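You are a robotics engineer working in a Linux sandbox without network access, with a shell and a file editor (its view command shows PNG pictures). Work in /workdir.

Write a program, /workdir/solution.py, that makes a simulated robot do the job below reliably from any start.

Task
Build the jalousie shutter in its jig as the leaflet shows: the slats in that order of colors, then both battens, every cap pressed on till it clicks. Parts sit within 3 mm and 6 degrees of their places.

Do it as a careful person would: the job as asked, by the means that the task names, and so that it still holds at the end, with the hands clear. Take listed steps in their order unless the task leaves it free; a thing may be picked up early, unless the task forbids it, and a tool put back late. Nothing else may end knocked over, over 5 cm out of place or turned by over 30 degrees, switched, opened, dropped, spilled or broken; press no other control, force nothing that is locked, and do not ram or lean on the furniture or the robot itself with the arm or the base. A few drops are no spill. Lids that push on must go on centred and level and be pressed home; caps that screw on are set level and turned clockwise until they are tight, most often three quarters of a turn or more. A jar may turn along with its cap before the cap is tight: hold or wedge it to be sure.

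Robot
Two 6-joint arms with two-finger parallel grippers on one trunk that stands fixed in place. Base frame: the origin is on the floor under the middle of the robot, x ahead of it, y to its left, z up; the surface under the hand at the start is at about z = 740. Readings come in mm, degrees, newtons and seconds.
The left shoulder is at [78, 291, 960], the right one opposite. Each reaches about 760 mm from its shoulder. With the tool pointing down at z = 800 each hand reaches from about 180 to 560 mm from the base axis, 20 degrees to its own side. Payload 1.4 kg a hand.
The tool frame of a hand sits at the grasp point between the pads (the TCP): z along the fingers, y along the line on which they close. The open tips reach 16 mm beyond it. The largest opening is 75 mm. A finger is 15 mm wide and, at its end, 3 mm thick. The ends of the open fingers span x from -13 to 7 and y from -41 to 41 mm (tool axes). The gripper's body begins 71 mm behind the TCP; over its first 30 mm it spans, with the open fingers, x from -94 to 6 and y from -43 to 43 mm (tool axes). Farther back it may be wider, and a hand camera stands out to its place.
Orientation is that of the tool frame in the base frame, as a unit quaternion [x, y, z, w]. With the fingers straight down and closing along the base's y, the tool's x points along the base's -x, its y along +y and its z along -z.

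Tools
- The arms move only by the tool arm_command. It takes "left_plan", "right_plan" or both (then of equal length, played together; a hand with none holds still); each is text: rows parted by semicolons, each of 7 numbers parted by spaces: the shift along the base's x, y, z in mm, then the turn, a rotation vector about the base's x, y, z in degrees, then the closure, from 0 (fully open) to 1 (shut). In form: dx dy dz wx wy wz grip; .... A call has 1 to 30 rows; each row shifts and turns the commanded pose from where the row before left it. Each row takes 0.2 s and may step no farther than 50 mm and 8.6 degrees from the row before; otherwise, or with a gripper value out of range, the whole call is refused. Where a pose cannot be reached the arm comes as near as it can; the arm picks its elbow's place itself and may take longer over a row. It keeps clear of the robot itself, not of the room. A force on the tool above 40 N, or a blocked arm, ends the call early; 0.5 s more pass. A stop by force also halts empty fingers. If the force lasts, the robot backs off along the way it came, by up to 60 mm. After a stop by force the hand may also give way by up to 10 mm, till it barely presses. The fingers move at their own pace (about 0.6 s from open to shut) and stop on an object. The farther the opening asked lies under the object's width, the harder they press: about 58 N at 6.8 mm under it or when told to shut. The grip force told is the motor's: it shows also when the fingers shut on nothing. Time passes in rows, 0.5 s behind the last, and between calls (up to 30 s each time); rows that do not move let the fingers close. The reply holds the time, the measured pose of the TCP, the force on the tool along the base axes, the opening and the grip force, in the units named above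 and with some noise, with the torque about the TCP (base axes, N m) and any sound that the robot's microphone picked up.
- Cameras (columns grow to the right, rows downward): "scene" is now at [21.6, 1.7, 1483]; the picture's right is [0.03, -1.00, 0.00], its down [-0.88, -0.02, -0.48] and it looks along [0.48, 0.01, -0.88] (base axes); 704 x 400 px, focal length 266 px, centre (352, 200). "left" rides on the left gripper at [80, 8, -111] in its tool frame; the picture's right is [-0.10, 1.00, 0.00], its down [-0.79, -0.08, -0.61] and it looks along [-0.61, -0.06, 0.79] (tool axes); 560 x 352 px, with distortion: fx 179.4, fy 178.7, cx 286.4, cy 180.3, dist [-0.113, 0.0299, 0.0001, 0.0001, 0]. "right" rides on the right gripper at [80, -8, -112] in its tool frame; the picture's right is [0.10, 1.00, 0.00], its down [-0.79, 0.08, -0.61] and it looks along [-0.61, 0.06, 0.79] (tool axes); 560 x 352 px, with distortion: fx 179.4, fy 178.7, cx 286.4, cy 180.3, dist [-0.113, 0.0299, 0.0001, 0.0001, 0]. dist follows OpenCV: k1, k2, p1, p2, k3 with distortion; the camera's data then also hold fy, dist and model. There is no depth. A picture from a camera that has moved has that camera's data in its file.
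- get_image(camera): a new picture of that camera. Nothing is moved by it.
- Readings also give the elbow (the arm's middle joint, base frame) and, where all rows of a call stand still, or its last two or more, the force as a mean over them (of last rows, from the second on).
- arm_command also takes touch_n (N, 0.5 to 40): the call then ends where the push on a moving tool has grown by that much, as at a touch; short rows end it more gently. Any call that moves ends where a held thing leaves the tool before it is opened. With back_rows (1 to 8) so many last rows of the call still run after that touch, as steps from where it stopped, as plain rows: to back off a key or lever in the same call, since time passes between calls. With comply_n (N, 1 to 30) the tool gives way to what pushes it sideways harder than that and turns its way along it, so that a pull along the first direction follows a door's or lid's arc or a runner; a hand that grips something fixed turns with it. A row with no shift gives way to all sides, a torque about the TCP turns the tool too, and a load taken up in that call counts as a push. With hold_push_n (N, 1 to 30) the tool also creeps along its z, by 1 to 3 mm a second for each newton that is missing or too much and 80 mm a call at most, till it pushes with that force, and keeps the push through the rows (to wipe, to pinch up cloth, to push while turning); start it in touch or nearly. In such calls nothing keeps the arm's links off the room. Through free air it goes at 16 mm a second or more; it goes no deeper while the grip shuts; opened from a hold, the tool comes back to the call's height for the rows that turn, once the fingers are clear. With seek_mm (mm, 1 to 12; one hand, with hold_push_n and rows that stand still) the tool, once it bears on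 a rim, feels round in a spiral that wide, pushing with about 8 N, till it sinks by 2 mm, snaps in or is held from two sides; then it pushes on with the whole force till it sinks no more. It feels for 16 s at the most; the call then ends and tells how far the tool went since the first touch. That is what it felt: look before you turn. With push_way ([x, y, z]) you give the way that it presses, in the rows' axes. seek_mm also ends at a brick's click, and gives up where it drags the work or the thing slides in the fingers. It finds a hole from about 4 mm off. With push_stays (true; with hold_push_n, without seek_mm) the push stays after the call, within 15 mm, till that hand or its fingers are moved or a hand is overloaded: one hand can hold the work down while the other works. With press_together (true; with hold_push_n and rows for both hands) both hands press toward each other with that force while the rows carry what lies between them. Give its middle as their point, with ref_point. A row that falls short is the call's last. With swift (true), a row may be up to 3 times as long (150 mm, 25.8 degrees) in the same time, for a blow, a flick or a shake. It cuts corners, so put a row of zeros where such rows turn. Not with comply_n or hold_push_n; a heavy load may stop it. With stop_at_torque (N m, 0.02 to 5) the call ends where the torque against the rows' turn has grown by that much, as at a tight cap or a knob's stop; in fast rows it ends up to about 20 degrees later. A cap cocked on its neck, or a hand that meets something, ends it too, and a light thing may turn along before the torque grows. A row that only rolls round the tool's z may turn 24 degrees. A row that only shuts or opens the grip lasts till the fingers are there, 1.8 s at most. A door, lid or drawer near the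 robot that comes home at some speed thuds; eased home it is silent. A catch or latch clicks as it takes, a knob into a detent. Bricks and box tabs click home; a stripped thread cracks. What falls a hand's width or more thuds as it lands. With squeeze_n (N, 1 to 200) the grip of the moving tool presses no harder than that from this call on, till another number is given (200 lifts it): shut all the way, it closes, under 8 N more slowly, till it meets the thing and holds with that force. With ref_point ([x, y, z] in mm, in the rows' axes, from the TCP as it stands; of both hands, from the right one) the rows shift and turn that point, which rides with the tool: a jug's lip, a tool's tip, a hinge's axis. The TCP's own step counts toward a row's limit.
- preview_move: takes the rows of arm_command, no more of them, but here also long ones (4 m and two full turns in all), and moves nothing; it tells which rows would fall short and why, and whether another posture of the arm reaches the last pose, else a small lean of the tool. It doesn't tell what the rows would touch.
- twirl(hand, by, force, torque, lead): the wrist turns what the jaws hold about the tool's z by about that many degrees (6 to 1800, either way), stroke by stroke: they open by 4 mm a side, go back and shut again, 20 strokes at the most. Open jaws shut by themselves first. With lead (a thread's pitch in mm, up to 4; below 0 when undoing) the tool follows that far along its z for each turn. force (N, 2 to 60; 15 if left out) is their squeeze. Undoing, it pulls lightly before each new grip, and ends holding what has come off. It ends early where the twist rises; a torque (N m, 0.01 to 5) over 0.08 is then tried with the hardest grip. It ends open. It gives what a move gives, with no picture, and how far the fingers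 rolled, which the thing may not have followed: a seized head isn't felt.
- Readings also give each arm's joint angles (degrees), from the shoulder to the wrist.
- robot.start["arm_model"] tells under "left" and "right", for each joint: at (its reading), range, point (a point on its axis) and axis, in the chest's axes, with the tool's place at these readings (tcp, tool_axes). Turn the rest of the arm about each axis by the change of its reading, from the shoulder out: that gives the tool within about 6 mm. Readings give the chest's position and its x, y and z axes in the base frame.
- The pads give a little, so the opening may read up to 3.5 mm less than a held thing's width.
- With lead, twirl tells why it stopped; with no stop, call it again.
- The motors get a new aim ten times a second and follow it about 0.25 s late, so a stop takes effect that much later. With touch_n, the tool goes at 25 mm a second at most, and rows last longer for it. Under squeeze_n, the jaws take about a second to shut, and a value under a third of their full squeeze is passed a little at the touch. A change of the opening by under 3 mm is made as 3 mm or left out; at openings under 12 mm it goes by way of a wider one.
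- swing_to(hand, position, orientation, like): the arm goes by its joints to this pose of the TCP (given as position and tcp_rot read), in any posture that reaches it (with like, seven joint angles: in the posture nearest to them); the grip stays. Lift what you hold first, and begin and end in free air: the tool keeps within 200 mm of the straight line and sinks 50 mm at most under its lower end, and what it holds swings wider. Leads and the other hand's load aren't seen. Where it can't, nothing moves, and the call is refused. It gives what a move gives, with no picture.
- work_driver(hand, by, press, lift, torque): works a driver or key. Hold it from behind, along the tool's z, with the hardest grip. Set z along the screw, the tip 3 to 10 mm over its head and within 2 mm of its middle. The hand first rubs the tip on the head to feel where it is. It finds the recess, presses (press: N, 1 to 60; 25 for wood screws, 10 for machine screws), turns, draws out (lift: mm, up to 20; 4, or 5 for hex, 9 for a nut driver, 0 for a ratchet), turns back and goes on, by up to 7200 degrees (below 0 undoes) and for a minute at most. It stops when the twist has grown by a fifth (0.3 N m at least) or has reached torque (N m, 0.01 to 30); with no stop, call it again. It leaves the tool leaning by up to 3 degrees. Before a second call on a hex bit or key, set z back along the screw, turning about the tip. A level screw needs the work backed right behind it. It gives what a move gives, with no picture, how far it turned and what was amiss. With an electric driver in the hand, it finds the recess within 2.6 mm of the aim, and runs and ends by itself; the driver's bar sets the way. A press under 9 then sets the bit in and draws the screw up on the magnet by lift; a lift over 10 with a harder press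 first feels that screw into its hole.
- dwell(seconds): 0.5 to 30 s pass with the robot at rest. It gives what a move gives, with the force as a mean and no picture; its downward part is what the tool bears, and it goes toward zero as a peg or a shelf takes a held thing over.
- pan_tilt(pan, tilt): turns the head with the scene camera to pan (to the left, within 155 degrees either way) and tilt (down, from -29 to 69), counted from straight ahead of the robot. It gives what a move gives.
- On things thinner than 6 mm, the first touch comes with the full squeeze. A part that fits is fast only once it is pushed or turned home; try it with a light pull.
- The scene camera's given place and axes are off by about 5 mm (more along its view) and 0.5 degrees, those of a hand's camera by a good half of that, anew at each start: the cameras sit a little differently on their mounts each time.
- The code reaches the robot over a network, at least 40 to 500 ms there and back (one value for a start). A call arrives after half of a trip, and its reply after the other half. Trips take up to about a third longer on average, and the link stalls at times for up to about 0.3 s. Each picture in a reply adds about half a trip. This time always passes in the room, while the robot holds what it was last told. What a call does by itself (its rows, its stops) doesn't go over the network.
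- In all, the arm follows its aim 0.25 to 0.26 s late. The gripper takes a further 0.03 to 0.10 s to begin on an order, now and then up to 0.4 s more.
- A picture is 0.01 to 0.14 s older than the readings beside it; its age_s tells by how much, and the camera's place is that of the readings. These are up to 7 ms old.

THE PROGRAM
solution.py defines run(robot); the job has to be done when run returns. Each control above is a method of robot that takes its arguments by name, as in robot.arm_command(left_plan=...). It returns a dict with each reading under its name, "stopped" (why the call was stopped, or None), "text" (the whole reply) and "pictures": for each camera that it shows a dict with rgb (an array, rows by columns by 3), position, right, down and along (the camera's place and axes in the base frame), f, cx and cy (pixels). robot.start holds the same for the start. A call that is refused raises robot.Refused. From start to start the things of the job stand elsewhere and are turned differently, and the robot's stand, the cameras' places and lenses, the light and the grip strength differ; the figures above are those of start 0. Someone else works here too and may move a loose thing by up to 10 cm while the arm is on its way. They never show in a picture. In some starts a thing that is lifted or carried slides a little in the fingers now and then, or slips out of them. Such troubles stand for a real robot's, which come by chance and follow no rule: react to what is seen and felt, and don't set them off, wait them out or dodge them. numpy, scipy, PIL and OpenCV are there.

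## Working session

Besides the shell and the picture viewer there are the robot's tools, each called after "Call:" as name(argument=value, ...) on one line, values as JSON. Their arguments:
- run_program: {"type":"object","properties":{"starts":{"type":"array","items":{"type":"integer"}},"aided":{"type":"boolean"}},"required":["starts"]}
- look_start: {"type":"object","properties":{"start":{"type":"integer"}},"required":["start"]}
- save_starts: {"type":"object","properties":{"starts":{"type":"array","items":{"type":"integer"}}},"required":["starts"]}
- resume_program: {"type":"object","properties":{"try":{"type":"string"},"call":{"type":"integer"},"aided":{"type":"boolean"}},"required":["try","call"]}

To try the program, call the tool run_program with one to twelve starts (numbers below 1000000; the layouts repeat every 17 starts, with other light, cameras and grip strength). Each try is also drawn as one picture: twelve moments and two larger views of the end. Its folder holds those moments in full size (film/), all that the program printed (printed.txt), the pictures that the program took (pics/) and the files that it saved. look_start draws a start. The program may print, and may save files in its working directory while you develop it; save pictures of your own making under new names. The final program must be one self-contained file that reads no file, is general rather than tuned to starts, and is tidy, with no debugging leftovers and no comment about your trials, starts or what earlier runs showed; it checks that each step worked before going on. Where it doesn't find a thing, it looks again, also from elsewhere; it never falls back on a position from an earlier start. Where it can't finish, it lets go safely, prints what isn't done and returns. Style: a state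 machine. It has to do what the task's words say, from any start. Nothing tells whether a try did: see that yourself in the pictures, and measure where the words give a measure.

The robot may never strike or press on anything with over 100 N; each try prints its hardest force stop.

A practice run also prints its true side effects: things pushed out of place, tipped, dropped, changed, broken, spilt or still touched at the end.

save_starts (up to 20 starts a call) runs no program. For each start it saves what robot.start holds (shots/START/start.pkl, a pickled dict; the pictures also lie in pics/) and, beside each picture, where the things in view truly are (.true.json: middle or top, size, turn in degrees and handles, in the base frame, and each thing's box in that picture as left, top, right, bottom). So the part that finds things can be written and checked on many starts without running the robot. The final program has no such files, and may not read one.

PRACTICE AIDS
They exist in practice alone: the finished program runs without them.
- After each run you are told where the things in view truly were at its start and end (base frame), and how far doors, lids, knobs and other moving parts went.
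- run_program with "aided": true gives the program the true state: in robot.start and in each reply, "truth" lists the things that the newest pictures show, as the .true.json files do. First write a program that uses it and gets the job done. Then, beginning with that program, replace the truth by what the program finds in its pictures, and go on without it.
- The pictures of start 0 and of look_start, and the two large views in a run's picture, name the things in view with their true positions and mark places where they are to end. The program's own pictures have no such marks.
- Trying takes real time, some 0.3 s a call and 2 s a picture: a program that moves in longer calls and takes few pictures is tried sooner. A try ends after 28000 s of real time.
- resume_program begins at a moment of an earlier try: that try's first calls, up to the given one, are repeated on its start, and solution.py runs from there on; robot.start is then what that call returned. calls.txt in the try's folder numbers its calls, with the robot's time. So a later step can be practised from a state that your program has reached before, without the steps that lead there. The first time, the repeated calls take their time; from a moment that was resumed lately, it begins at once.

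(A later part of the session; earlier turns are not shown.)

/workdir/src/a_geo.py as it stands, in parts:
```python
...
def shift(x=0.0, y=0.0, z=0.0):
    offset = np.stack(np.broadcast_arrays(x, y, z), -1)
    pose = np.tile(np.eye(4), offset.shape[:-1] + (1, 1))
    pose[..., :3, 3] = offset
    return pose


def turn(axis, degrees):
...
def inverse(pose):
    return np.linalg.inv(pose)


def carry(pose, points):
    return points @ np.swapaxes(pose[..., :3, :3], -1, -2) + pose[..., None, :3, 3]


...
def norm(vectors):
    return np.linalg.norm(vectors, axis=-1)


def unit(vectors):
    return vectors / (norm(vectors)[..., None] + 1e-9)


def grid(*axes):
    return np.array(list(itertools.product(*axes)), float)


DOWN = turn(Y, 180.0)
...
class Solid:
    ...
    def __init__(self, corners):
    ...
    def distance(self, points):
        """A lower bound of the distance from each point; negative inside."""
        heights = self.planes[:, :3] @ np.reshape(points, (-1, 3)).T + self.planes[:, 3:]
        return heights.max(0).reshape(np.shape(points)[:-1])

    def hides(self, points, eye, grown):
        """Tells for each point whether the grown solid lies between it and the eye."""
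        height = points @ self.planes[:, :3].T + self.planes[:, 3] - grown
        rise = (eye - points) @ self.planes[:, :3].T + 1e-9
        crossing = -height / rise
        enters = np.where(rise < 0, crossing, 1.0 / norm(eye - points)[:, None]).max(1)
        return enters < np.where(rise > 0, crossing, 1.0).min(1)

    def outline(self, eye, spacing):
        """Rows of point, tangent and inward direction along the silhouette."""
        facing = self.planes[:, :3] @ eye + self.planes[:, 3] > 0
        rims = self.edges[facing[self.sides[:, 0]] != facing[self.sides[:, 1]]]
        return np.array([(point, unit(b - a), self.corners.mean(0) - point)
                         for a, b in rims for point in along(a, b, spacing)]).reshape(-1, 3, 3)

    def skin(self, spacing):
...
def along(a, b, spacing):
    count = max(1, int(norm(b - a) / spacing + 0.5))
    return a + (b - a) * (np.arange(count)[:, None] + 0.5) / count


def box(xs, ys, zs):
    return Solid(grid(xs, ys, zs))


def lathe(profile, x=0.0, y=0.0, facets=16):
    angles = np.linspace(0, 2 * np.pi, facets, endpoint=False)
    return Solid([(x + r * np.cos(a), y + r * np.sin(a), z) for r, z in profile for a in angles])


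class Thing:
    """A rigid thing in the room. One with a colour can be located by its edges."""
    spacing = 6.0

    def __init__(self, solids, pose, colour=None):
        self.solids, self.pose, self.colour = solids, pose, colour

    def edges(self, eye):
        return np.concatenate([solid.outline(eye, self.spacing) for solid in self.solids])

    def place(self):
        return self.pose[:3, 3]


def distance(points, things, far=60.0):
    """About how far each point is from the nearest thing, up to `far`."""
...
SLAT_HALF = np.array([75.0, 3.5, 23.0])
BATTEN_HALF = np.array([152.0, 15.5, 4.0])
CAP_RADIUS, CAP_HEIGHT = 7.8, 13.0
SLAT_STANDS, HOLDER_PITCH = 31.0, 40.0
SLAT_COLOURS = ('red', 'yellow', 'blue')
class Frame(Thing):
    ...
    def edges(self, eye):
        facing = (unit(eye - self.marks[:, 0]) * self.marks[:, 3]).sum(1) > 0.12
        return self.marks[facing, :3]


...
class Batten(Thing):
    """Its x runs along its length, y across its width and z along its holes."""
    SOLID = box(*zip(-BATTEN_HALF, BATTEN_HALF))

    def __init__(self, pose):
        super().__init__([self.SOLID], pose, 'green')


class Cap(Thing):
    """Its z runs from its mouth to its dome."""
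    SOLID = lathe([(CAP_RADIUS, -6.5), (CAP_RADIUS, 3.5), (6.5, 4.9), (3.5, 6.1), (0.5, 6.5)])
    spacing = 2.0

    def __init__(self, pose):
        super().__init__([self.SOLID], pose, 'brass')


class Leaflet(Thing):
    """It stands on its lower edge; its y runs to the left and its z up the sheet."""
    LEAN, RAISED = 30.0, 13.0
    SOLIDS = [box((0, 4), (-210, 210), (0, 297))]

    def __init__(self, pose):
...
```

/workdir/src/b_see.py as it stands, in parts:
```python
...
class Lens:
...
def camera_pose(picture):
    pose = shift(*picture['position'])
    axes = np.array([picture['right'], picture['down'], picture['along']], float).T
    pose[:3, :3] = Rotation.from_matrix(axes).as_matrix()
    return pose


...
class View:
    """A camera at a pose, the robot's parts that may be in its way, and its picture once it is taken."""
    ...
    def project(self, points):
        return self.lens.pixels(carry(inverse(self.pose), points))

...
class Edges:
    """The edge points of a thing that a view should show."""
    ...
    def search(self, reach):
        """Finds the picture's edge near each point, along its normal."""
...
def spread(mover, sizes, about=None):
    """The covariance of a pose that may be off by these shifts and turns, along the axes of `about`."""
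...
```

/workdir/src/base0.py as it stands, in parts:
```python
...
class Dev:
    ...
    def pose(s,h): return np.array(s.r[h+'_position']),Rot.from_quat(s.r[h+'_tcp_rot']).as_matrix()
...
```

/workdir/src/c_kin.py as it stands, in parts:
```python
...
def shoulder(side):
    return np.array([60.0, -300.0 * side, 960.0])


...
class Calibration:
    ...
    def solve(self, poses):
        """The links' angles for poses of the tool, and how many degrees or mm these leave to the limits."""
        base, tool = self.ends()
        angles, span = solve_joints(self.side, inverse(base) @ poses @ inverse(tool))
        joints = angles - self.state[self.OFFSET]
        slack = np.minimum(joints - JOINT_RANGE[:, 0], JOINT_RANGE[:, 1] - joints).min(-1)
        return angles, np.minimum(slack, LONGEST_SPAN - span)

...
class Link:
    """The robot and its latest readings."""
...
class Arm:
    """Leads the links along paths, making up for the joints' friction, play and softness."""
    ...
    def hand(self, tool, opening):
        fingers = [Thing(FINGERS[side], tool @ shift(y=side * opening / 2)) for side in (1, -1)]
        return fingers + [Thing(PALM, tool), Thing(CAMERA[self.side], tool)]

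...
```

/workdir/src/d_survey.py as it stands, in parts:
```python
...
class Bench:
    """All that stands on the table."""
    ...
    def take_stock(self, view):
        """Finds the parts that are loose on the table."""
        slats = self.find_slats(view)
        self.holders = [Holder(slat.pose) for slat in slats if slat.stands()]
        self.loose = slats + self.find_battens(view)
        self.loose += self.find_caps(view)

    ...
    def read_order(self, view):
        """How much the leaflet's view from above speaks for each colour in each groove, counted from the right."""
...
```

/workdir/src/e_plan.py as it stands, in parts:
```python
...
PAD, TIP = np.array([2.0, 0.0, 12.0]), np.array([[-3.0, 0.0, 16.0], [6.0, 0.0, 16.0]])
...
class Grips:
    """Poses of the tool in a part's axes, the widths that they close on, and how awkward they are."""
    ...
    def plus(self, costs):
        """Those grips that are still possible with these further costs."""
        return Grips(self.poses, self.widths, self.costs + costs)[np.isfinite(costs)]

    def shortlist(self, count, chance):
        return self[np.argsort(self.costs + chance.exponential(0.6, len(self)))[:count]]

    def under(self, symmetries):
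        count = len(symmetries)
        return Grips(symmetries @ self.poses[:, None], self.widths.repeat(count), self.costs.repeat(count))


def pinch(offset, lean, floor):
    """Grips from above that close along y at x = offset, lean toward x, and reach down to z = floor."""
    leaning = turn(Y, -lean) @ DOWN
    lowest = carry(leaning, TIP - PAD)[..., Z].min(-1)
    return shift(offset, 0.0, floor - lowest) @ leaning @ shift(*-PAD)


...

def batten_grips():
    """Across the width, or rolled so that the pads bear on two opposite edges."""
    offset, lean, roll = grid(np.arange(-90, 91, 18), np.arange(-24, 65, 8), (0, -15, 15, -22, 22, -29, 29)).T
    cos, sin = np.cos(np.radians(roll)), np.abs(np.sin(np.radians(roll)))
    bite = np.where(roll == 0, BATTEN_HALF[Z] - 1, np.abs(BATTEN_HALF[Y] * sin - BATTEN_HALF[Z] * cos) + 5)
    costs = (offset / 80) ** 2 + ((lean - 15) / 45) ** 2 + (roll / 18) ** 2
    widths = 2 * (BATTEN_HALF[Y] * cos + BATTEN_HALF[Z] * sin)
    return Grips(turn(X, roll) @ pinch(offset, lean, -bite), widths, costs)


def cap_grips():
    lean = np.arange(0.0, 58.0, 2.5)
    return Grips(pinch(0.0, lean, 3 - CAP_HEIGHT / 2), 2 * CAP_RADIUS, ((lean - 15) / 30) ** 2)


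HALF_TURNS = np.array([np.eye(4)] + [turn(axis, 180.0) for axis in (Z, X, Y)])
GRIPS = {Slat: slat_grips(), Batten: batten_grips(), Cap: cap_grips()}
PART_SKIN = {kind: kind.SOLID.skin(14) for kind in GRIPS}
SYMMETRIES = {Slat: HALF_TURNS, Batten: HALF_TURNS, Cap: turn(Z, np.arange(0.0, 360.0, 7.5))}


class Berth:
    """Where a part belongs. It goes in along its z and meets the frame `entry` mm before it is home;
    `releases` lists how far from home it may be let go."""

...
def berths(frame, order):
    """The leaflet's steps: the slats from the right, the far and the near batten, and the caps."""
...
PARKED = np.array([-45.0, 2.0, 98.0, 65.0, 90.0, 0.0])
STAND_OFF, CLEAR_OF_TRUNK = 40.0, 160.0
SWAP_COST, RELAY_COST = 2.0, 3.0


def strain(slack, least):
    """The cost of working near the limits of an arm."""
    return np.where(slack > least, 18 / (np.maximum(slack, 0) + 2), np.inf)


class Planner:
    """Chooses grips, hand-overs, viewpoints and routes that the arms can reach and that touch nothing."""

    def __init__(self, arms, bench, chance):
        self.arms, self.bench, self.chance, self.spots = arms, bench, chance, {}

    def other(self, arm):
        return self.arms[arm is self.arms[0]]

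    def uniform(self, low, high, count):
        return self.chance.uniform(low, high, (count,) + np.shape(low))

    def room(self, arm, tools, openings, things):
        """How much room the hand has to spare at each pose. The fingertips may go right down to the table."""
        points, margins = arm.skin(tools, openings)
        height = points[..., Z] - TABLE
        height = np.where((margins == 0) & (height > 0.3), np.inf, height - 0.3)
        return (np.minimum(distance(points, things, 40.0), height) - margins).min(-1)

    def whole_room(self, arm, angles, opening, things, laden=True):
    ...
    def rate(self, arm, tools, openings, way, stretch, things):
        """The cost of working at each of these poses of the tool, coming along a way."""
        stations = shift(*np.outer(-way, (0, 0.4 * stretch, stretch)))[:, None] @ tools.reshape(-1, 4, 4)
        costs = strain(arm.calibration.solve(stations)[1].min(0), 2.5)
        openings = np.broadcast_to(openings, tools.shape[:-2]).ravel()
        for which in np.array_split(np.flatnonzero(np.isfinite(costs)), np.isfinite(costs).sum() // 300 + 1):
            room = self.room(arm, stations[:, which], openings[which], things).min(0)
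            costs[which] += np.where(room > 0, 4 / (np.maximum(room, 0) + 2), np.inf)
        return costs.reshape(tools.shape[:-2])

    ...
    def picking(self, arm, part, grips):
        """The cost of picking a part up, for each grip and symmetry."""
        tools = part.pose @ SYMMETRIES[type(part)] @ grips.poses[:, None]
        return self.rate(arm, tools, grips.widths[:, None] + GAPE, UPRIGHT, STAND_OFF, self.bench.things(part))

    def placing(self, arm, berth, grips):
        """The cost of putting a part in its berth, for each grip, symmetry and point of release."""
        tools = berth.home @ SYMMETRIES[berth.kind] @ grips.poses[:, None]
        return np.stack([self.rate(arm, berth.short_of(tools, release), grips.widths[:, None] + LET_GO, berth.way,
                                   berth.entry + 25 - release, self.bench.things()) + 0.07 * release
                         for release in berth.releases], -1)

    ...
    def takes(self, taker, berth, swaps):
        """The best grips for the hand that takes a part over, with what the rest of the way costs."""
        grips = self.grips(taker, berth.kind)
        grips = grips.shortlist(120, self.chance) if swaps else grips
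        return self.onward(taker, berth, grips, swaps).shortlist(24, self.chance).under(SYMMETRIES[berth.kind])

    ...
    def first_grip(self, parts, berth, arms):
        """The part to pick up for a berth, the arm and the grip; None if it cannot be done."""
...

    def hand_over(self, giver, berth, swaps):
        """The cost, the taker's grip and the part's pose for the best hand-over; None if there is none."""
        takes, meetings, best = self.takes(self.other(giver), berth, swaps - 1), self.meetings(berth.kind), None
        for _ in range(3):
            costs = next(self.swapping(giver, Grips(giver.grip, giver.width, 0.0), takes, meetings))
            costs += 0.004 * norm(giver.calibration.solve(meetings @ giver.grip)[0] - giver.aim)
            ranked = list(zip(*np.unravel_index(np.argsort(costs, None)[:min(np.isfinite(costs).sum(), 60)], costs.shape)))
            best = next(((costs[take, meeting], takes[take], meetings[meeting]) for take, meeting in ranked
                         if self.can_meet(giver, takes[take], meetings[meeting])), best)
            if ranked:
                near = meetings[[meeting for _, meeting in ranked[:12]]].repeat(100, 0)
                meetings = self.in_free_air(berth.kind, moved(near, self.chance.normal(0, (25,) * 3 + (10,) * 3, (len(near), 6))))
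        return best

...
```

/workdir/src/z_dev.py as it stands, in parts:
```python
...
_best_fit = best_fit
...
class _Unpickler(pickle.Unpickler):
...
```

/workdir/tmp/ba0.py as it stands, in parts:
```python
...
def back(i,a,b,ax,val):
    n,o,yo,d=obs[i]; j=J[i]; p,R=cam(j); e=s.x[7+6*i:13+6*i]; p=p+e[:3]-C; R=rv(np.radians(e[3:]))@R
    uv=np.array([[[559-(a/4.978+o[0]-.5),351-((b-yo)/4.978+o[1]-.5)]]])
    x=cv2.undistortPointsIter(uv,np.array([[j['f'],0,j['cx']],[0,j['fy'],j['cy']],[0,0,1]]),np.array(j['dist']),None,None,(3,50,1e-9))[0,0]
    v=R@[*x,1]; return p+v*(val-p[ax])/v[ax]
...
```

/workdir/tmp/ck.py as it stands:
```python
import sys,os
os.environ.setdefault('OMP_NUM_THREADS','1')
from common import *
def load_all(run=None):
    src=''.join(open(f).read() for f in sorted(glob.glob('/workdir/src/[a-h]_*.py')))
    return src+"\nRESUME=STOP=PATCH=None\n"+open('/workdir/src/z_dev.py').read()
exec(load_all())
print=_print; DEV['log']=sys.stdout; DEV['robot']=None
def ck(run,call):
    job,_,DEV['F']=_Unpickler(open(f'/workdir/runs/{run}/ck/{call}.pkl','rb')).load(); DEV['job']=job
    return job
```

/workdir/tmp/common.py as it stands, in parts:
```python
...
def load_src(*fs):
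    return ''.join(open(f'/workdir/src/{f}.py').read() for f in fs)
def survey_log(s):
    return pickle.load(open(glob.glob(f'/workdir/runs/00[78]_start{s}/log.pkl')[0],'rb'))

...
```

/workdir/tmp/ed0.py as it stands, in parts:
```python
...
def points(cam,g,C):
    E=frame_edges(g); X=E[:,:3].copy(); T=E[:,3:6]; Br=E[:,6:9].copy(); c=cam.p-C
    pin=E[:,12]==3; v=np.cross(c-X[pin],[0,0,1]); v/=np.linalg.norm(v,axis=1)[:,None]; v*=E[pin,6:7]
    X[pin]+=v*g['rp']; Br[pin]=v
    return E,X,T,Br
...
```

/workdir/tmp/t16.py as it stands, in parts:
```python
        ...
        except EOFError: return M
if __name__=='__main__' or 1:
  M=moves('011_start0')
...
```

View /workdir/tmp/z.png

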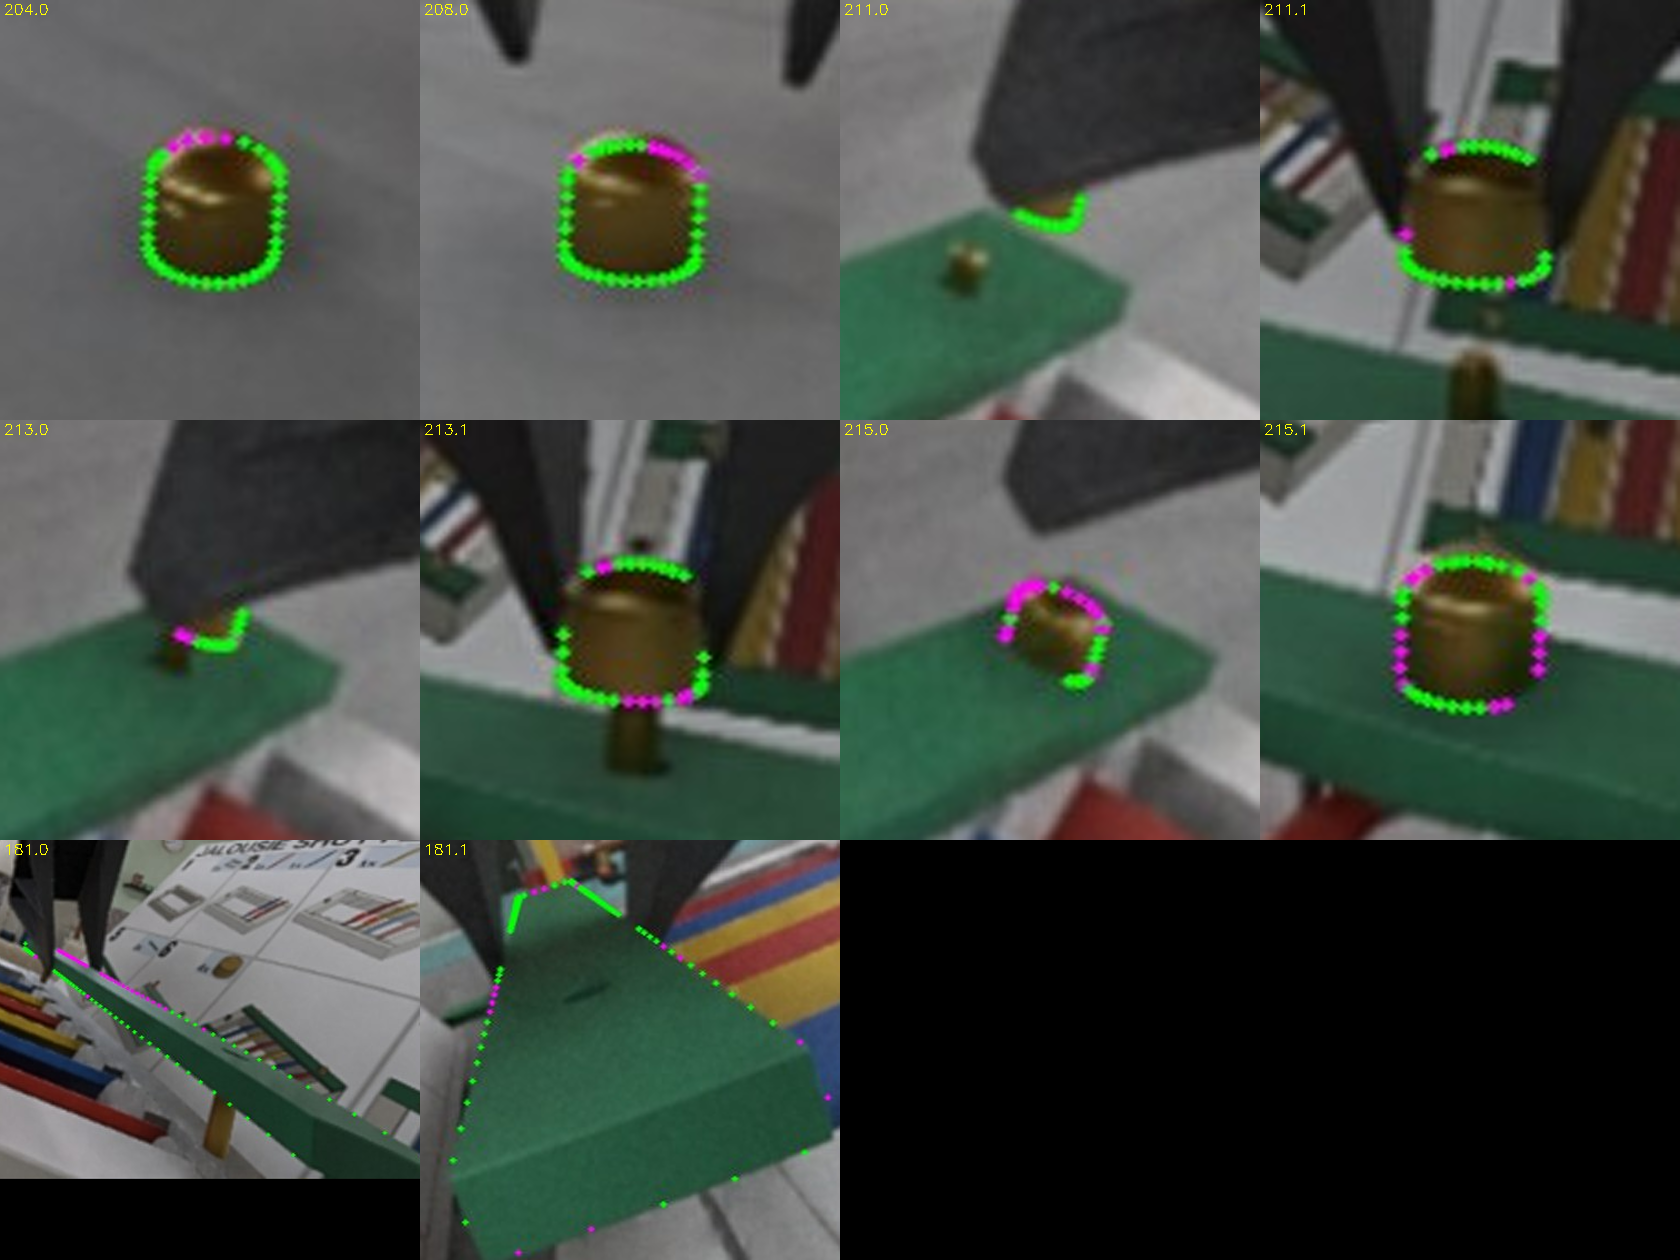

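```bash
cd /workdir; cp -r src tmp/src_ctx4; python3 - <<'E'
import re
def sub(f,a,b,n=1):
    s=open(f).read(); assert s.count(a)>=1,(f,a); open(f,'w').write(s.replace(a,b) if n==0 else s.replace(a,b,n))
f='src/a_geo.py'
sub(f,"BATTEN_HALF = np.array([152.0, 15.5, 4.0])","BATTEN_HALF = np.array([152.0, 15.5, 4.5])")
sub(f,"CAP_RADIUS, CAP_HEIGHT = 7.8, 13.0","CAP_RADIUS, CAP_HEIGHT = 7.9, 14.0")
sub(f,"lathe([(CAP_RADIUS, -6.5), (CAP_RADIUS, 3.5), (6.5, 4.9), (3.5, 6.1), (0.5, 6.5)])","lathe([(CAP_RADIUS, -7), (CAP_RADIUS, 3.6), (6.6, 5.2), (3.5, 6.5), (0.5, 7)])")
sub(f,'''    def outline(self, eye, spacing):
        """Rows of point, tangent and inward direction along the silhouette."""
        facing = self.planes[:, :3] @ eye + self.planes[:, 3] > 0
        rims = self.edges[facing[self.sides[:, 0]] != facing[self.sides[:, 1]]]
        return np.array([(point, unit(b - a), self.corners.mean(0) - point)
                         for a, b in rims for point in along(a, b, spacing)]).reshape(-1, 3, 3)
''','''    def outline(self, eye, spacing, glare):
        """Rows of point, tangent and inward direction along the silhouette, but for faces seen too flatly."""
        heights = (self.planes[:, :3] @ eye + self.planes[:, 3])[self.sides]
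        rims = (heights.min(1) <= 0) & (heights.max(1) > 0)
        return np.array([(point, unit(b - a), self.corners.mean(0) - point)
                         for (a, b), height in zip(self.edges[rims], heights[rims].max(1))
                         for point in along(a, b, spacing) if height > glare * norm(eye - point)]).reshape(-1, 3, 3)
''')
sub(f,"    spacing = 6.0\n\n    def __init__(self, solids","    spacing, glare = 6.0, 0.0\n\n    def __init__(self, solids")
sub(f,"solid.outline(eye, self.spacing)","solid.outline(eye, self.spacing, self.glare)")
sub(f,"    SOLID = box(*zip(-BATTEN_HALF, BATTEN_HALF))\n","    SOLID = box(*zip(-BATTEN_HALF, BATTEN_HALF))\n    glare = 0.2\n")
E
cat > tmp/t21.py <<'E'
# refit saved fits with the present models; compare with truth
exec(open('ck.py').read())
import re
def load_fit(run,n):
    mover,start,pairs,things,cov,truth=_Unpickler(open(f'/workdir/runs/{run}/ov/f{n:03d}.pkl','rb')).load()
    for v in dict.fromkeys(v for v,_ in pairs):
        rgb=picture_of(run,*v.source); View.__init__(v,v.lens,v.pose,v.robot_parts,rgb)
    for t in things+[mover]:
        if hasattr(type(t),'SOLID'): t.solids=[type(t).SOLID]
    mover.pose=start
    return mover,pairs,things,cov,truth
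def picture_of(run,call,cam):
    calls=[int(l.split()[0][1:]) for l in open(f'/workdir/runs/{run}/dev.txt') if ' picture '+cam in l]
    files=sorted(glob.glob(f'/workdir/runs/{run}/pics/*_{cam}.png'),key=lambda f:int(os.path.basename(f).split('_')[0]))
    return cv2.imread(files[len(files)-len(calls)+calls.index(call)])[...,::-1]
if __name__=='__main__':
  for run in sys.argv[1:]:
    for l in open(f'/workdir/runs/{run}/dev.txt'):
        m=re.search(r' f(\d+) (Batten|Cap) n=(\d+)',l)
        if not m or m[3]=='0': continue
        mover,pairs,things,cov,truth=load_fit(run,int(m[1])); start=mover.pose; fr=things[0].pose; out=''
        for g in ((0,.12,.2,.3) if m[2]=='Batten' else (0,)):
            Batten.glare=g; mover.pose=start; fit=_best_fit(mover,pairs,things,cov,.8,6)
            rel=carry(inverse(fr),mover.place()[None])[0]; c=[np.array(t['centre'])-(545,80,740) for t in truth if t['name'].endswith(m[2].lower())]
            e=min((rel-x for x in c),key=norm) if c else rel*0
            out+=' | %d %.2f %s r%.1f'%(fit.count,fit.share,e.round(1),np.degrees(np.arcsin(mover.pose[2,1])))
        print(m[1],m[2],out)
E
cd tmp; ls ../runs/014_start0/pics | head -3; ls ../runs/014_start0/pics | wc -l; python3 t21.py 014_start0 | sed 's/  */ /g; s/\[ /[/g'
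```

```text
374_scene.json
374_scene.png
376_right.json
68
167 Batten | 102 0.97 [-0.7 -0.1 0.5] r-0.0 | 102 0.97 [-0.7 -0.1 0.5] r-0.0 | 102 0.97 [-0.7 -0.1 0.5] r-0.0 | 102 0.97 [-0.7 -0.1 0.5] r-0.0
168 Batten | 86 1.00 [1.8 0.4 -0.6] r0.1 | 86 1.00 [1.8 0.4 -0.6] r0.1 | 86 1.00 [1.8 0.4 -0.6] r0.1 | 79 1.00 [1.8 0.4 -0.6] r0.1
169 Cap | 37 0.93 [1.1 -0.7 -0.6] r0.0
172 Batten | 94 0.81 [1.1 0.1 0.2] r0.0 | 94 0.81 [1.1 0.1 0.2] r0.0 | 94 0.81 [1.1 0.1 0.2] r0.0 | 75 0.80 [0.9 0.1 0.4] r0.0
174 Batten | 80 0.85 [0.9 -0.1 -1.1] r21.4 | 80 0.85 [0.9 -0.1 -1.1] r21.4 | 65 0.87 [1. -0.2 -1.1] r21.6 | 41 0.91 [1. -0.3 -1. ] r21.6
176 Batten | 78 0.83 [1.1 -0.3 -1. ] r22.0 | 69 0.86 [1.2 -0.2 -1.1] r22.0 | 46 0.94 [1.4 -0.2 -1.2] r22.1 | 24 0.89 [1.1 -0.2 -1. ] r22.0
179 Batten | 168 0.84 [0.6 -1.2 0. ] r-0.4 | 80 0.81 [0.7 -1.1 0.2] r0.1 | 69 0.85 [-0.1 -0.9 0.3] r-0.1 | 45 0.83 [-0. -0.9 0.3] r-0.1
181 Batten | 141 0.72 [0.3 -1.2 -0.4] r1.2 | 78 0.85 [0.6 -1.1 -0.4] r1.3 | 63 0.85 [0.4 -1.1 -0.4] r1.2 | 47 0.96 [0.3 -1. -0.3] r1.6
183 Batten | 139 0.74 [0.5 -1.3 0.3] r-1.9 | 77 0.83 [0.3 -1.2 0.4] r-2.0 | 69 0.95 [0.2 -1.3 0.5] r-1.7 | 46 0.98 [0. -1.3 0.6] r-1.4
185 Batten | 147 0.77 [0.4 -0.4 -0.1] r-1.0 | 115 0.86 [0.3 0.5 -0.4] r0.9 | 67 0.88 [0.2 -0.5 -1. ] r-0.2 | 43 0.98 [0.2 -0.5 -1.3] r-0.2
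188 Batten | 76 0.87 [2.1 -0.5 0.3] r-0.0 | 76 0.87 [2.1 -0.5 0.3] r-0.0 | 76 0.87 [2.1 -0.5 0.3] r-0.0 | 73 0.91 [2.2 -0.5 0.4] r-0.0
189 Cap | 35 0.95 [1.1 -0.9 -0.1] r0.0
192 Batten | 80 0.87 [-1.7 -0.1 0.5] r0.0 | 80 0.87 [-1.7 -0.1 0.5] r0.0 | 80 0.87 [-1.7 -0.1 0.5] r0.0 | 49 0.92 [-1.9 -0.1 0.5] r-0.0
195 Batten | 153 0.89 [0.1 -0.4 0.4] r-0.3 | 147 0.91 [0.1 -0.4 0.4] r-0.2 | 113 0.94 [0.1 -0.4 0.4] r0.1 | 92 0.95 [0.1 -0.3 0.5] r0.5
197 Batten | 158 0.92 [0.6 -1. -0.3] r-1.5 | 146 0.92 [0.6 -1. -0.3] r-1.4 | 111 0.94 [0.6 -1. -0.2] r-1.1 | 94 0.97 [0.6 -0.8 -0.1] r-0.5
199 Batten | 142 0.85 [0.4 -0.7 -0.1] r-2.0 | 142 0.85 [0.4 -0.7 -0.1] r-2.0 | 109 0.85 [0.4 -0.7 0. ] r-1.7 | 89 0.92 [0.4 -0.6 0.2] r-0.9
201 Batten | 182 0.90 [-0.1 -0.5 -0.3] r-1.0 | 182 0.90 [-0.1 -0.5 -0.3] r-1.0 | 167 0.90 [-0. -0.5 -0.2] r-0.7 | 125 0.98 [0. -0.6 -0.2] r-0.4
204 Cap | 35 0.92 [1.7 0.6 -0.3] r0.0
206 Cap | 37 0.95 [0.7 -0.1 0.1] r-0.0
208 Cap | 33 0.80 [3.4 2.4 -1. ] r-0.2
211 Cap | 40 0.85 [0.6 -0.4 0.2] r-5.1
213 Cap | 39 0.80 [-0.3 -0.1 0.1] r-1.9
215 Cap | 23 0.49 [0. -0.3 -0.6] r0.5
```

```bash
cd /workdir; cp tmp/src_ctx4/a_geo.py src/a_geo.py; python3 - <<'E'
def sub(f,a,b,n=1):
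    s=open(f).read(); assert s.count(a)>=1,(f,a); open(f,'w').write(s.replace(a,b) if n==0 else s.replace(a,b,n))
f='src/a_geo.py'
sub(f,"BATTEN_HALF = np.array([152.0, 15.5, 4.0])","BATTEN_HALF = np.array([152.0, 15.5, 4.5])")
sub(f,"CAP_RADIUS, CAP_HEIGHT = 7.8, 13.0","CAP_RADIUS, CAP_HEIGHT = 7.9, 14.0")
sub(f,"lathe([(CAP_RADIUS, -6.5), (CAP_RADIUS, 3.5), (6.5, 4.9), (3.5, 6.1), (0.5, 6.5)])","lathe([(CAP_RADIUS, -7), (CAP_RADIUS, 3.6), (6.6, 5.2), (3.5, 6.5), (0.5, 7)])")
E
cd tmp; cat > t22.py <<'E'
exec(open('t21.py').read().split("if __name__")[0])
run='014_start0'; ims=[]
for n,true in ((208,(-12,-371,7)),(204,(-12,-371,7)),(213,(82,-110,73)),(215,(82.5,-110,63))):
    mover,pairs,things,cov,truth=load_fit(run,n); v=pairs[-1][0]; fr=things[0].pose
    fit=_best_fit(mover,pairs[-1:],things,spread(mover,(3,3,3,.3,.3,.3)),.8,6)
    print(n,fit.count,fit.share,carry(inverse(fr),mover.place()[None])[0]-true,'dist',norm(v.pose[:3,3]-mover.place()), 'eye z',v.pose[2,3])
    c=v.project(mover.place()[None])[0].round().astype(int); k=11; r=19
    im=np.clip(v.rgb[c[1]-r:c[1]+r,c[0]-r:c[0]+r]*1.5,0,255).astype(np.uint8)[...,::-1]; im=cv2.resize(im,None,fx=k,fy=k,interpolation=cv2.INTER_CUBIC)
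    for p in Edges(v,mover,things).pixels: cv2.circle(im,tuple(int(x) for x in (p-c+r+.5)*k),2,(0,255,0),-1)
    ims.append(im[::-1,::-1])
cv2.imwrite('z.png',np.hstack(ims))
E
python3 t22.py
```

```text
208 35 0.8536585365853658 [ 5.03  3.83 -1.99] dist 160.83278262910997 eye z 798.761657898179
204 35 0.9210526315789473 [ 1.76  0.66 -0.27] dist 170.15219037241795 eye z 830.3021129667914
213 20 0.7692307692307693 [ 3.38  1.92 -0.48] dist 150.1776350042067 eye z 848.1350804452441
215 16 0.6666666666666666 [ 4.67  1.71 -2.19] dist 156.9209778515109 eye z 862.0531536926584
```

View /workdir/tmp/z.png

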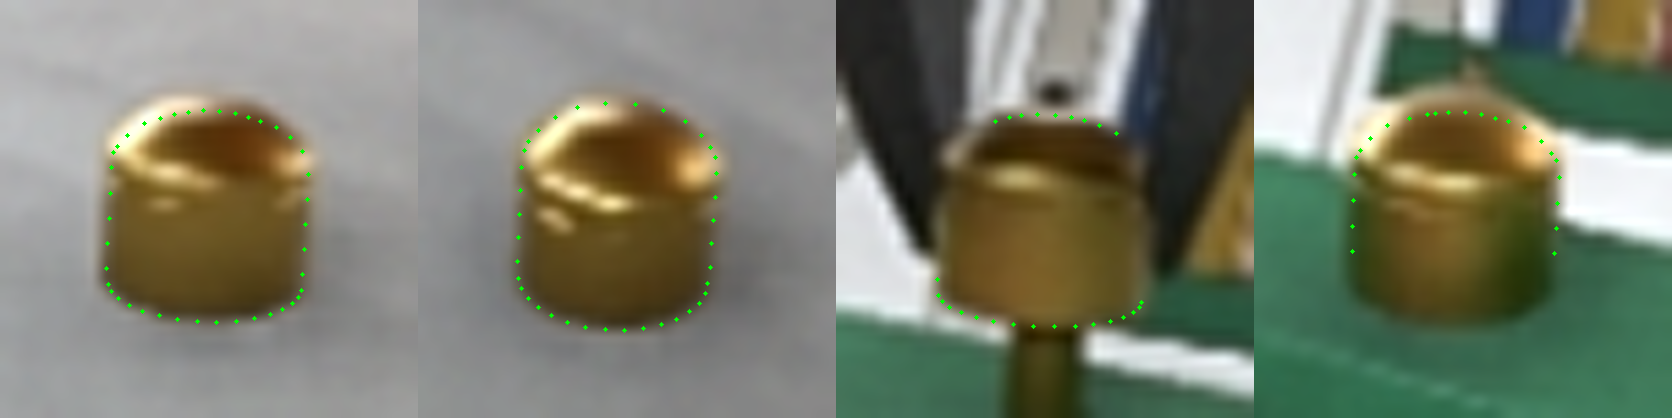

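```bash
cd /workdir; cat > tmp/ed.py <<'E'
def sub(f,a,b):
    f='/workdir/src/'+f; s=open(f).read(); assert s.count(a)==1,(f,s.count(a),a); open(f,'w').write(s.replace(a,b))
def between(f,a,b,new):
    f='/workdir/src/'+f; s=open(f).read(); assert s.count(a)==1,(f,s.count(a),a); i=s.index(a); j=s.index(b,i+1) if b else len(s); open(f,'w').write(s[:i]+new+s[j:])
E
python3 - <<'E'
exec(open('tmp/ed.py').read())
f='a_geo.py'
sub(f,"CAP_RADIUS, CAP_HEIGHT = 7.9, 14.0","CAP_RADIUS, CAP_HEIGHT = 8.0, 14.0")
sub(f,"crossing, 1.0 / norm(eye - points)[:, None])","crossing, 3.0 / norm(eye - points)[:, None])")
sub(f,'''        super().__init__([self.SOLID], pose, 'brass')

''','''        super().__init__([self.SOLID], pose, 'brass')

    def edges(self, eye):
        """From nearby the dome's outline is lost in its glints."""
        rows = super().edges(eye)
        return rows[(rows[:, 0, Z] < 3.5) | (norm(eye) > 400)]

''')
f='e_plan.py'
between(f,"def batten_grips():","HALF_TURNS =",'''def batten_grips():
    """Across the width; rolled so that the pads bear on two opposite edges; or by the faces at a corner."""
    offset, lean, roll = grid(np.arange(-120, 121, 20), np.arange(-24, 65, 8), (0, -15, 15, -22, 22, -29, 29)).T
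    cos, sin = np.cos(np.radians(roll)), np.abs(np.sin(np.radians(roll)))
    bite = np.where(roll == 0, BATTEN_HALF[Z] - 1, np.abs(BATTEN_HALF[Y] * sin - BATTEN_HALF[Z] * cos) + 5)
    costs = (offset / 80) ** 2 + ((lean - 15) / 45) ** 2 + (roll / 18) ** 2
    across = Grips(turn(X, roll) @ pinch(offset, lean, -bite), 2 * (BATTEN_HALF[Y] * cos + BATTEN_HALF[Z] * sin), costs)
    heading, flip = grid(np.arange(10, 91, 8), (0, 180)).T
    corner = shift(BATTEN_HALF[X] - 13, 13 - BATTEN_HALF[Y]) @ turn(Z, heading) @ turn(X, -90.0) @ turn(Z, flip)
    return across + Grips(corner @ shift(*-PAD), 2 * BATTEN_HALF[Z], 5.0)


def cap_grips():
    lean = np.arange(-55.0, 58.0, 2.5)
    return Grips(pinch(0.0, lean, 3 - CAP_HEIGHT / 2), 2 * CAP_RADIUS, ((lean - 15) / 30) ** 2)


def pokes():
    """Poses of the shut hand with its lowest point at the origin."""
    heading, lean = grid(np.arange(0, 360, 15), np.arange(0, 61, 7.5)).T
    return Grips(turn(Z, heading) @ turn(Y, -lean) @ DOWN @ shift(*-TIP[1]), 0.0, (lean / 30) ** 2)


''')
sub(f,"SWAP_COST, RELAY_COST = 2.0, 3.0","SWAP_COST, RELAY_COST = 2.0, 3.0\nWITHDRAWAL, CAP_REACH, STROKE = 28.0, 688.0, 100.0")
sub(f,'''    """Chooses grips, hand-overs, viewpoints and routes that the arms can reach and that touch nothing."""

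    def __init__(self, arms, bench, chance):
        self.arms, self.bench, self.chance, self.spots = arms, bench, chance, {}
''','''    """Chooses grips, hand-overs, viewpoints and routes that the arms can reach and that touch nothing.

    With some `whim` it strays from its best choice, so that a step that failed is tried in another way.
    """

    def __init__(self, arms, bench, chance, whim=0.0):
        self.arms, self.bench, self.chance, self.whim, self.spots = arms, bench, chance, whim, {}
''')
sub(f,"        return (np.minimum(distance(points, things, 40.0), height) - margins).min(-1)\n",
"        trunk = points[..., X].min(-1) - CLEAR_OF_TRUNK - 15\n        return np.minimum(trunk, (np.minimum(distance(points, things, 40.0), height) - margins).min(-1))\n")
sub(f,'''        """The cost of working at each of these poses of the tool, coming along a way."""
        stations = shift(*np.outer(-way, (0, 0.4 * stretch, stretch)))[:, None] @ tools.reshape(-1, 4, 4)
        costs = strain(arm.calibration.solve(stations)[1].min(0), 2.5)
''','''        """The cost of working at each of these poses of the tool, coming along a way and drawing back."""
        stations = shift(*np.outer(-way, (0, 0.4 * stretch, stretch)))[:, None] @ tools.reshape(-1, 4, 4)
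        stations = np.concatenate([stations, stations[:1] @ shift(z=-WITHDRAWAL)])
        costs = strain(arm.calibration.solve(stations)[1].min(0), 2.5)
        costs += self.chance.exponential(self.whim, len(costs))
''')
sub(f,'''        grips = grips.shortlist(120, self.chance) if swaps else grips
''','''        grips = grips.shortlist(120, self.chance) if swaps else grips
''')
sub(f,'''    def hand_over(self, giver, berth, swaps):''','''    def stranded(self):
        """The caps that lie too far out for either hand."""
        return [part for part in self.bench.loose if isinstance(part, Cap)
                and min(norm((part.place() - shoulder(arm.side))[:2]) for arm in self.arms) > CAP_REACH]

    def raking(self, arm, cap, batten, grips):
        """Ways to draw a cap nearer with the side of a batten: cost, grip, the tool's last pose and the stroke."""
        toward, things = cap.place() - shoulder(arm.side), [thing for thing in self.bench.things(batten) if thing is not cap]
        for angle, overlap in grid((-52, -44, -36, -28, 28, 36, 44, 52), (25, 45)):
            touching = (shift(*cap.place()) @ turn(Z, angle + np.degrees(np.arctan2(toward[Y], toward[X])))
                        @ shift(overlap, -np.sign(angle) * (BATTEN_HALF[Y] + CAP_RADIUS), BATTEN_HALF[Z] - CAP_HEIGHT / 2)
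                        @ turn(Y, 2.5) @ shift(-BATTEN_HALF[X]))
            way = np.sign(angle) * touching[:3, Y]
            poses = shift(*np.outer(way, np.linspace(-20, STROKE - 20, 8))) @ touching
            room = min(distance(carry(poses, PART_SKIN[Batten]), things).min(),
                       distance(cap.place() + np.outer(np.linspace(0, STROKE - 20, 5), way), things).min() - 15)
            if room > 8:
                turned = grips.under(HALF_TURNS)
                costs = self.rate(arm, poses[-1] @ turned.poses, turned.widths, way, STROKE, things)
                costs += turned.costs + 30 / room + abs(angle - 45 * np.sign(angle)) / 10
                best = costs.argmin()
                yield costs[best], grips[best // len(HALF_TURNS)], poses[-1] @ turned.poses[best], STROKE * way

    def rake_grip(self, battens):
        """The batten, the arm and the grip with which a stranded cap is best drawn nearer; None if none will do."""
        options = []
        for batten, arm in itertools.product(battens, self.arms):
            grips = self.grips(arm, Batten)
            grips = grips.plus(self.picking(arm, batten, grips).min(1))
            options += [(cost, batten, arm, grip) for cap in self.stranded() if len(grips)
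                        for cost, grip, _, _ in self.raking(arm, cap, batten, grips) if np.isfinite(cost)]
        return min(options, key=lambda option: option[0], default=(None,))[1:] or None

    def hand_over(self, giver, berth, swaps):''')
E
cat > tmp/t13.py <<'E'
from common import *
exec(load_src('a_geo','b_see','c_kin','d_survey','e_plan'))
class R: pass
def setup(s):
    L=survey_log(s); l=[l for l in L if l['name']=='get_image']; p=l[0]['r']['pictures']['scene']; v=View(Lens(p),camera_pose(p),[],p['rgb'])
    rob=R(); rob.start=dict(l[0]['state'],pictures={x['kw']['camera']:x['r']['pictures'][x['kw']['camera']] for x in l})
    link=Link(rob); arms=[Arm(link,'left'),Arm(link,'right')]
    b=Bench(v); b.take_stock(v)
    order=[SLAT_COLOURS[k] for k in b.read_order(v).argmax(1)]
    d=shift(*np.r_[np.round((b.frame.place()[:2]-(545,30))/50)*50+(545,30)-b.frame.place()[:2],0])
    for t in b.things(): t.pose=d@t.pose
    for a in arms: a.aim=a.joints=PARKED
    return b,arms,Planner(arms,b,np.random.default_rng(1)),order
def desc(g):
    P=g.poses[0]; pad=carry(P,PAD[None])[0]
    if g.widths[0]==9: return 'FACE'
    return 'x%.0f l%.0f r%.0f'%(pad[0],np.degrees(np.arcsin(P[0,2])),np.degrees(np.arcsin(P[2,1])))
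if __name__=='__main__':
  for s in map(int,sys.argv[1:]):
    b,arms,pl,order=setup(s); line='== %d %s %s'%(s,b.frame.place()[:2],''.join(type(p).__name__[0] for p in b.loose)); T=time.time()
    for berth in berths(b.frame,order):
        parts=[p for p in b.loose if p.colour==berth.colour][:4]; pl.spots={}; txt=''
        o=berth.kind is Batten and pl.stranded() and pl.rake_grip(parts)
        if o:
            for cap in pl.stranded():
                c,_,tool,stroke=min(pl.raking(o[1],cap,o[0],o[2]),key=lambda x:x[0],default=(np.inf,)*4)
                if np.isfinite(c): cap.pose=shift(*stroke*.8)@cap.pose; txt+='RAKE(%.1f -> r%.0f) '%(c,norm((cap.place()-shoulder(1))[:2]))
        o=o or pl.first_grip(parts,berth,arms); part=o[0] if o else parts[0]
        if o is None: line+='\n   '+berth.name+' IMPOSSIBLE %s'%[p.place().round() for p in parts]; part.pose=berth.home; b.loose.remove(part); b.fitted.append(part); continue
        arm,g=o[1:]; b.loose.remove(part); arm.part,arm.grip,arm.width=part,g.poses[0],g.widths[0]; txt+=f'{arm.name[0].upper()} {desc(g)}'
        for hop in range(3):
            pc=pl.placing(arm,berth,Grips(arm.grip,arm.width,0.))[0]
            h=None if berth.kind is Cap or pc.min()<5 else (pl.hand_over(arm,berth,1) or (None if np.isfinite(pc.min()) else pl.hand_over(arm,berth,2)))
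            if h is None or pc.min()<h[0]+1: txt+=' p%.1f@%s'%(pc.min(),berth.releases[pc.min(0).argmin()]); break
            arm.part=None; arm=pl.other(arm); arm.part,arm.grip,arm.width=part,h[1].poses[0],h[1].widths[0]; txt+=f' ->{arm.name[0].upper()} {desc(h[1])}'
        arm.part=None; part.pose=berth.home; b.fitted.append(part)
        line+=('\n   ' if berth.name in('slat 1','the far batten','cap 1') else ' | ')+'%.0f '%g.costs[0]+txt
    print(line,'%.0fs'%(time.time()-T),flush=True)
E
cd tmp; export OMP_NUM_THREADS=1; (python3 t13.py 9 3 4 5 0 > o1.txt 2>&1 &  python3 t13.py 7 6 14 1 15 > o2.txt 2>&1; wait); cat o1.txt o2.txt
```

```text
== 9 [645. -20.] SSSSSSBBCCCC
   7 L x0 l15 r0 ->R x12 l35 r0 p1.6@4 | 6 L x24 l30 r0 ->R x-12 l30 r0 p1.0@4 | 6 L x12 l25 r0 ->R x-24 l30 r0 p1.0@4 | 6 L x12 l25 r0 ->R x-24 l30 r0 p1.1@4 | 7 L x12 l30 r0 ->R x-24 l30 r0 p1.3@4 | 7 L x12 l20 r0 ->R x-24 l35 r0 p1.4@4
   the far batten IMPOSSIBLE [array([ 695., -294.,  744.]), array([455., -52., 744.])] | 3 R x-20 l48 r0 p1.6@5
   4 R x0 l53 r0 p1.9@0
   cap 2 IMPOSSIBLE [array([ 571., -476.,  747.]), array([ 490., -269.,  747.]), array([ 755., -379.,  747.])] | 2 R x0 l25 r0 p1.2@0 | 5 R x0 l53 r0 p1.1@0 5s
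== 3 [595. 130.] SSSSSSBBCCCC
   5 L x-24 l55 r0 p3.3@12 | 4 L x-12 l50 r0 p2.4@12 | 3 L x-12 l45 r0 p2.1@8 | 3 L x0 l45 r0 p1.5@4 | 3 L x-12 l35 r0 p1.6@4 | 2 L x0 l35 r0 p1.3@4
   2 RAKE(5.5 -> r671) R x-60 l48 r0 ->L x80 l-32 r22 p5.7@11 | 3 R x-40 l48 r0 p1.5@5
   4 L x0 l50 r0 p1.9@0 | 7 R x0 l20 r0 pinf@0 | 3 R x0 l50 r0 p1.1@0
   cap 4 IMPOSSIBLE [array([ 768., -176.,  747.])] 1s
== 4 [595. 130.] SSSSSSSBBCCCC
   5 L x-24 l55 r0 p3.2@12 | 4 L x-12 l50 r0 p2.4@12 | 3 L x-12 l45 r0 p2.1@8 | 3 L x0 l45 r0 p1.5@4 | 3 L x0 l40 r0 p1.5@4 | 2 L x0 l35 r0 p1.3@4
   14 L x0 l32 r0 ->R FACE p4.4@11 | 7 R x40 l8 r0 ->L x-20 l32 r0 p1.4@5
   4 L x0 l50 r0 p1.9@0 | 7 R x0 l20 r0 pinf@0 | 2 R x0 l33 r0 p1.1@0
   cap 4 IMPOSSIBLE [array([ 751., -139.,  747.])] 2s
== 5 [595.  30.] SSSSSSBBCCCC
   7 L x12 l15 r0 ->R x-12 l35 r0 p1.6@4 | 6 L x24 l35 r0 ->R x-12 l25 r0 p1.0@4 | 6 L x12 l25 r0 ->R x-24 l30 r0 p0.9@4 | 5 L x-12 l55 r0 p2.7@17 | 3 L x12 l55 r0 p1.6@4 | 3 L x0 l45 r0 p1.8@4
   the far batten IMPOSSIBLE [array([ 695., -287.,  744.]), array([ 548., -175.,  744.])] | 3 R x0 l40 r0 p1.4@5
   3 R x0 l48 r0 p1.4@0 | 7 R x0 l20 r0 pinf@0 | 2 R x0 l25 r0 p1.1@0 | 3 R x0 l43 r0 p1.4@0 4s
== 0 [545.  80.] SSSSSSBBCCCC
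   7 L x-12 l10 r0 ->R x12 l-35 r0 p1.6@4 | 4 L x0 l55 r0 p2.6@17 | 3 L x12 l50 r0 p2.0@8 | 3 L x0 l45 r0 p1.6@4 | 2 L x-12 l35 r0 p1.5@4 | 2 L x-12 l30 r0 p1.2@4
   8 R x40 l32 r0 ->L x-20 l40 r-15 p2.1@2 | 2 R x-20 l32 r0 p1.3@5
   3 R x0 l43 r0 p1.3@0 | 2 L x0 l33 r0 p1.2@0 | 2 R x0 l20 r0 p1.2@0 | 3 R x0 l43 r0 p1.4@0 3s
== 7 [595. -70.] SSSSSSBBCCCC
   7 L x24 l25 r0 ->R x-12 l30 r0 p1.8@4 | 6 L x-24 l-5 r0 ->R x12 l-35 r0 p1.0@4 | 6 L x24 l20 r0 ->R x-12 l-30 r0 p1.0@4 | 6 L x-12 l15 r0 ->R x12 l30 r0 p1.0@4 | 6 L x12 l35 r0 ->R x-12 l30 r0 p0.9@4 | 6 L x12 l20 r0 ->R x-24 l30 r0 p0.9@4
   the far batten IMPOSSIBLE [array([ 588., -317.,  744.]), array([ 442., -449.,  744.])] | 2 R x0 l24 r0 p1.4@5
   3 R x0 l43 r0 p1.3@0 | 8 R x0 l10 r0 pinf@0 | 3 R x0 l40 r0 p1.1@0
   cap 4 IMPOSSIBLE [array([ 796., -322.,  747.])] 5s
== 6 [545. -20.] SSSSSSBBCCCC
   7 L x-12 l25 r0 ->R x12 l35 r0 p1.6@4 | 6 L x12 l25 r0 ->R x-24 l25 r0 p1.0@4 | 5 R x-24 l55 r0 p2.5@17 | 6 L x-24 l55 r0 p3.0@17 | 4 L x12 l55 r0 p1.7@4 | 3 L x12 l50 r0 p1.6@4
   8 R x-40 l24 r0 ->L x60 l-56 r15 p2.0@2 | 2 R x0 l24 r0 p1.3@5
   2 R x0 l35 r0 p1.3@0 | 2 L x0 l38 r0 p1.3@0 | 2 R x0 l18 r0 p1.1@0
   cap 4 IMPOSSIBLE [array([ 719., -121.,  747.])] 4s
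== 14 [545.  80.] SSSSSSBBCCCC
   6 L x-36 l55 r0 p3.5@12 | 4 L x0 l55 r0 p2.6@17 | 3 L x12 l50 r0 p1.9@8 | 3 L x0 l45 r0 p1.6@4 | 2 L x-12 l35 r0 p1.4@4 | 2 L x-12 l30 r0 p1.2@4
   8 R x40 l32 r0 ->L x-20 l48 r-15 p2.0@2 | 2 R x-20 l32 r0 p1.3@5
   3 R x0 l43 r0 p1.3@0 | 3 L x0 l50 r0 p1.1@0 | 2 R x0 l28 r0 p1.1@0 | 3 R x0 l45 r0 p1.3@0 3s
== 1 [545. 180.] SSSSSSBBCCCC
   4 L x-12 l40 r0 p2.4@4 | 2 L x-12 l35 r0 p1.4@4 | 2 L x-12 l30 r0 p1.3@4 | 2 L x0 l30 r0 p1.1@4 | 2 L x0 l25 r0 p1.1@4 | 2 L x0 l25 r0 p1.1@4
   8 R x-40 l32 r0 ->L x20 l32 r-15 p2.1@2 | 3 R x-20 l48 r0 p1.4@5
   3 L x0 l48 r0 p1.1@0 | 5 L x0 l53 r0 p1.1@0 | 2 R x0 l28 r0 p1.2@0 | 6 R x0 l28 r0 pinf@0 2s
== 15 [595.  30.] SSSSSSBBCCCC
   7 L x-12 l25 r0 ->R x12 l35 r0 p1.6@4 | 6 L x24 l30 r0 ->R x-12 l25 r0 p1.0@4 | 6 L x-12 l25 r0 ->R x12 l30 r0 p1.0@4 | 4 L x-12 l55 r0 p2.7@17 | 3 L x12 l55 r0 p1.6@4 | 3 L x0 l45 r0 p1.8@4
   the far batten IMPOSSIBLE [array([ 638., -248.,  744.]), array([ 588., -181.,  744.])] | 2 R x-20 l40 r0 p1.3@5
   3 R x0 l48 r0 p1.4@0 | 3 L x0 l45 r0 p1.3@0 | 2 R x0 l20 r0 p1.2@0 | 3 R x0 l43 r0 p1.4@0 4s
```

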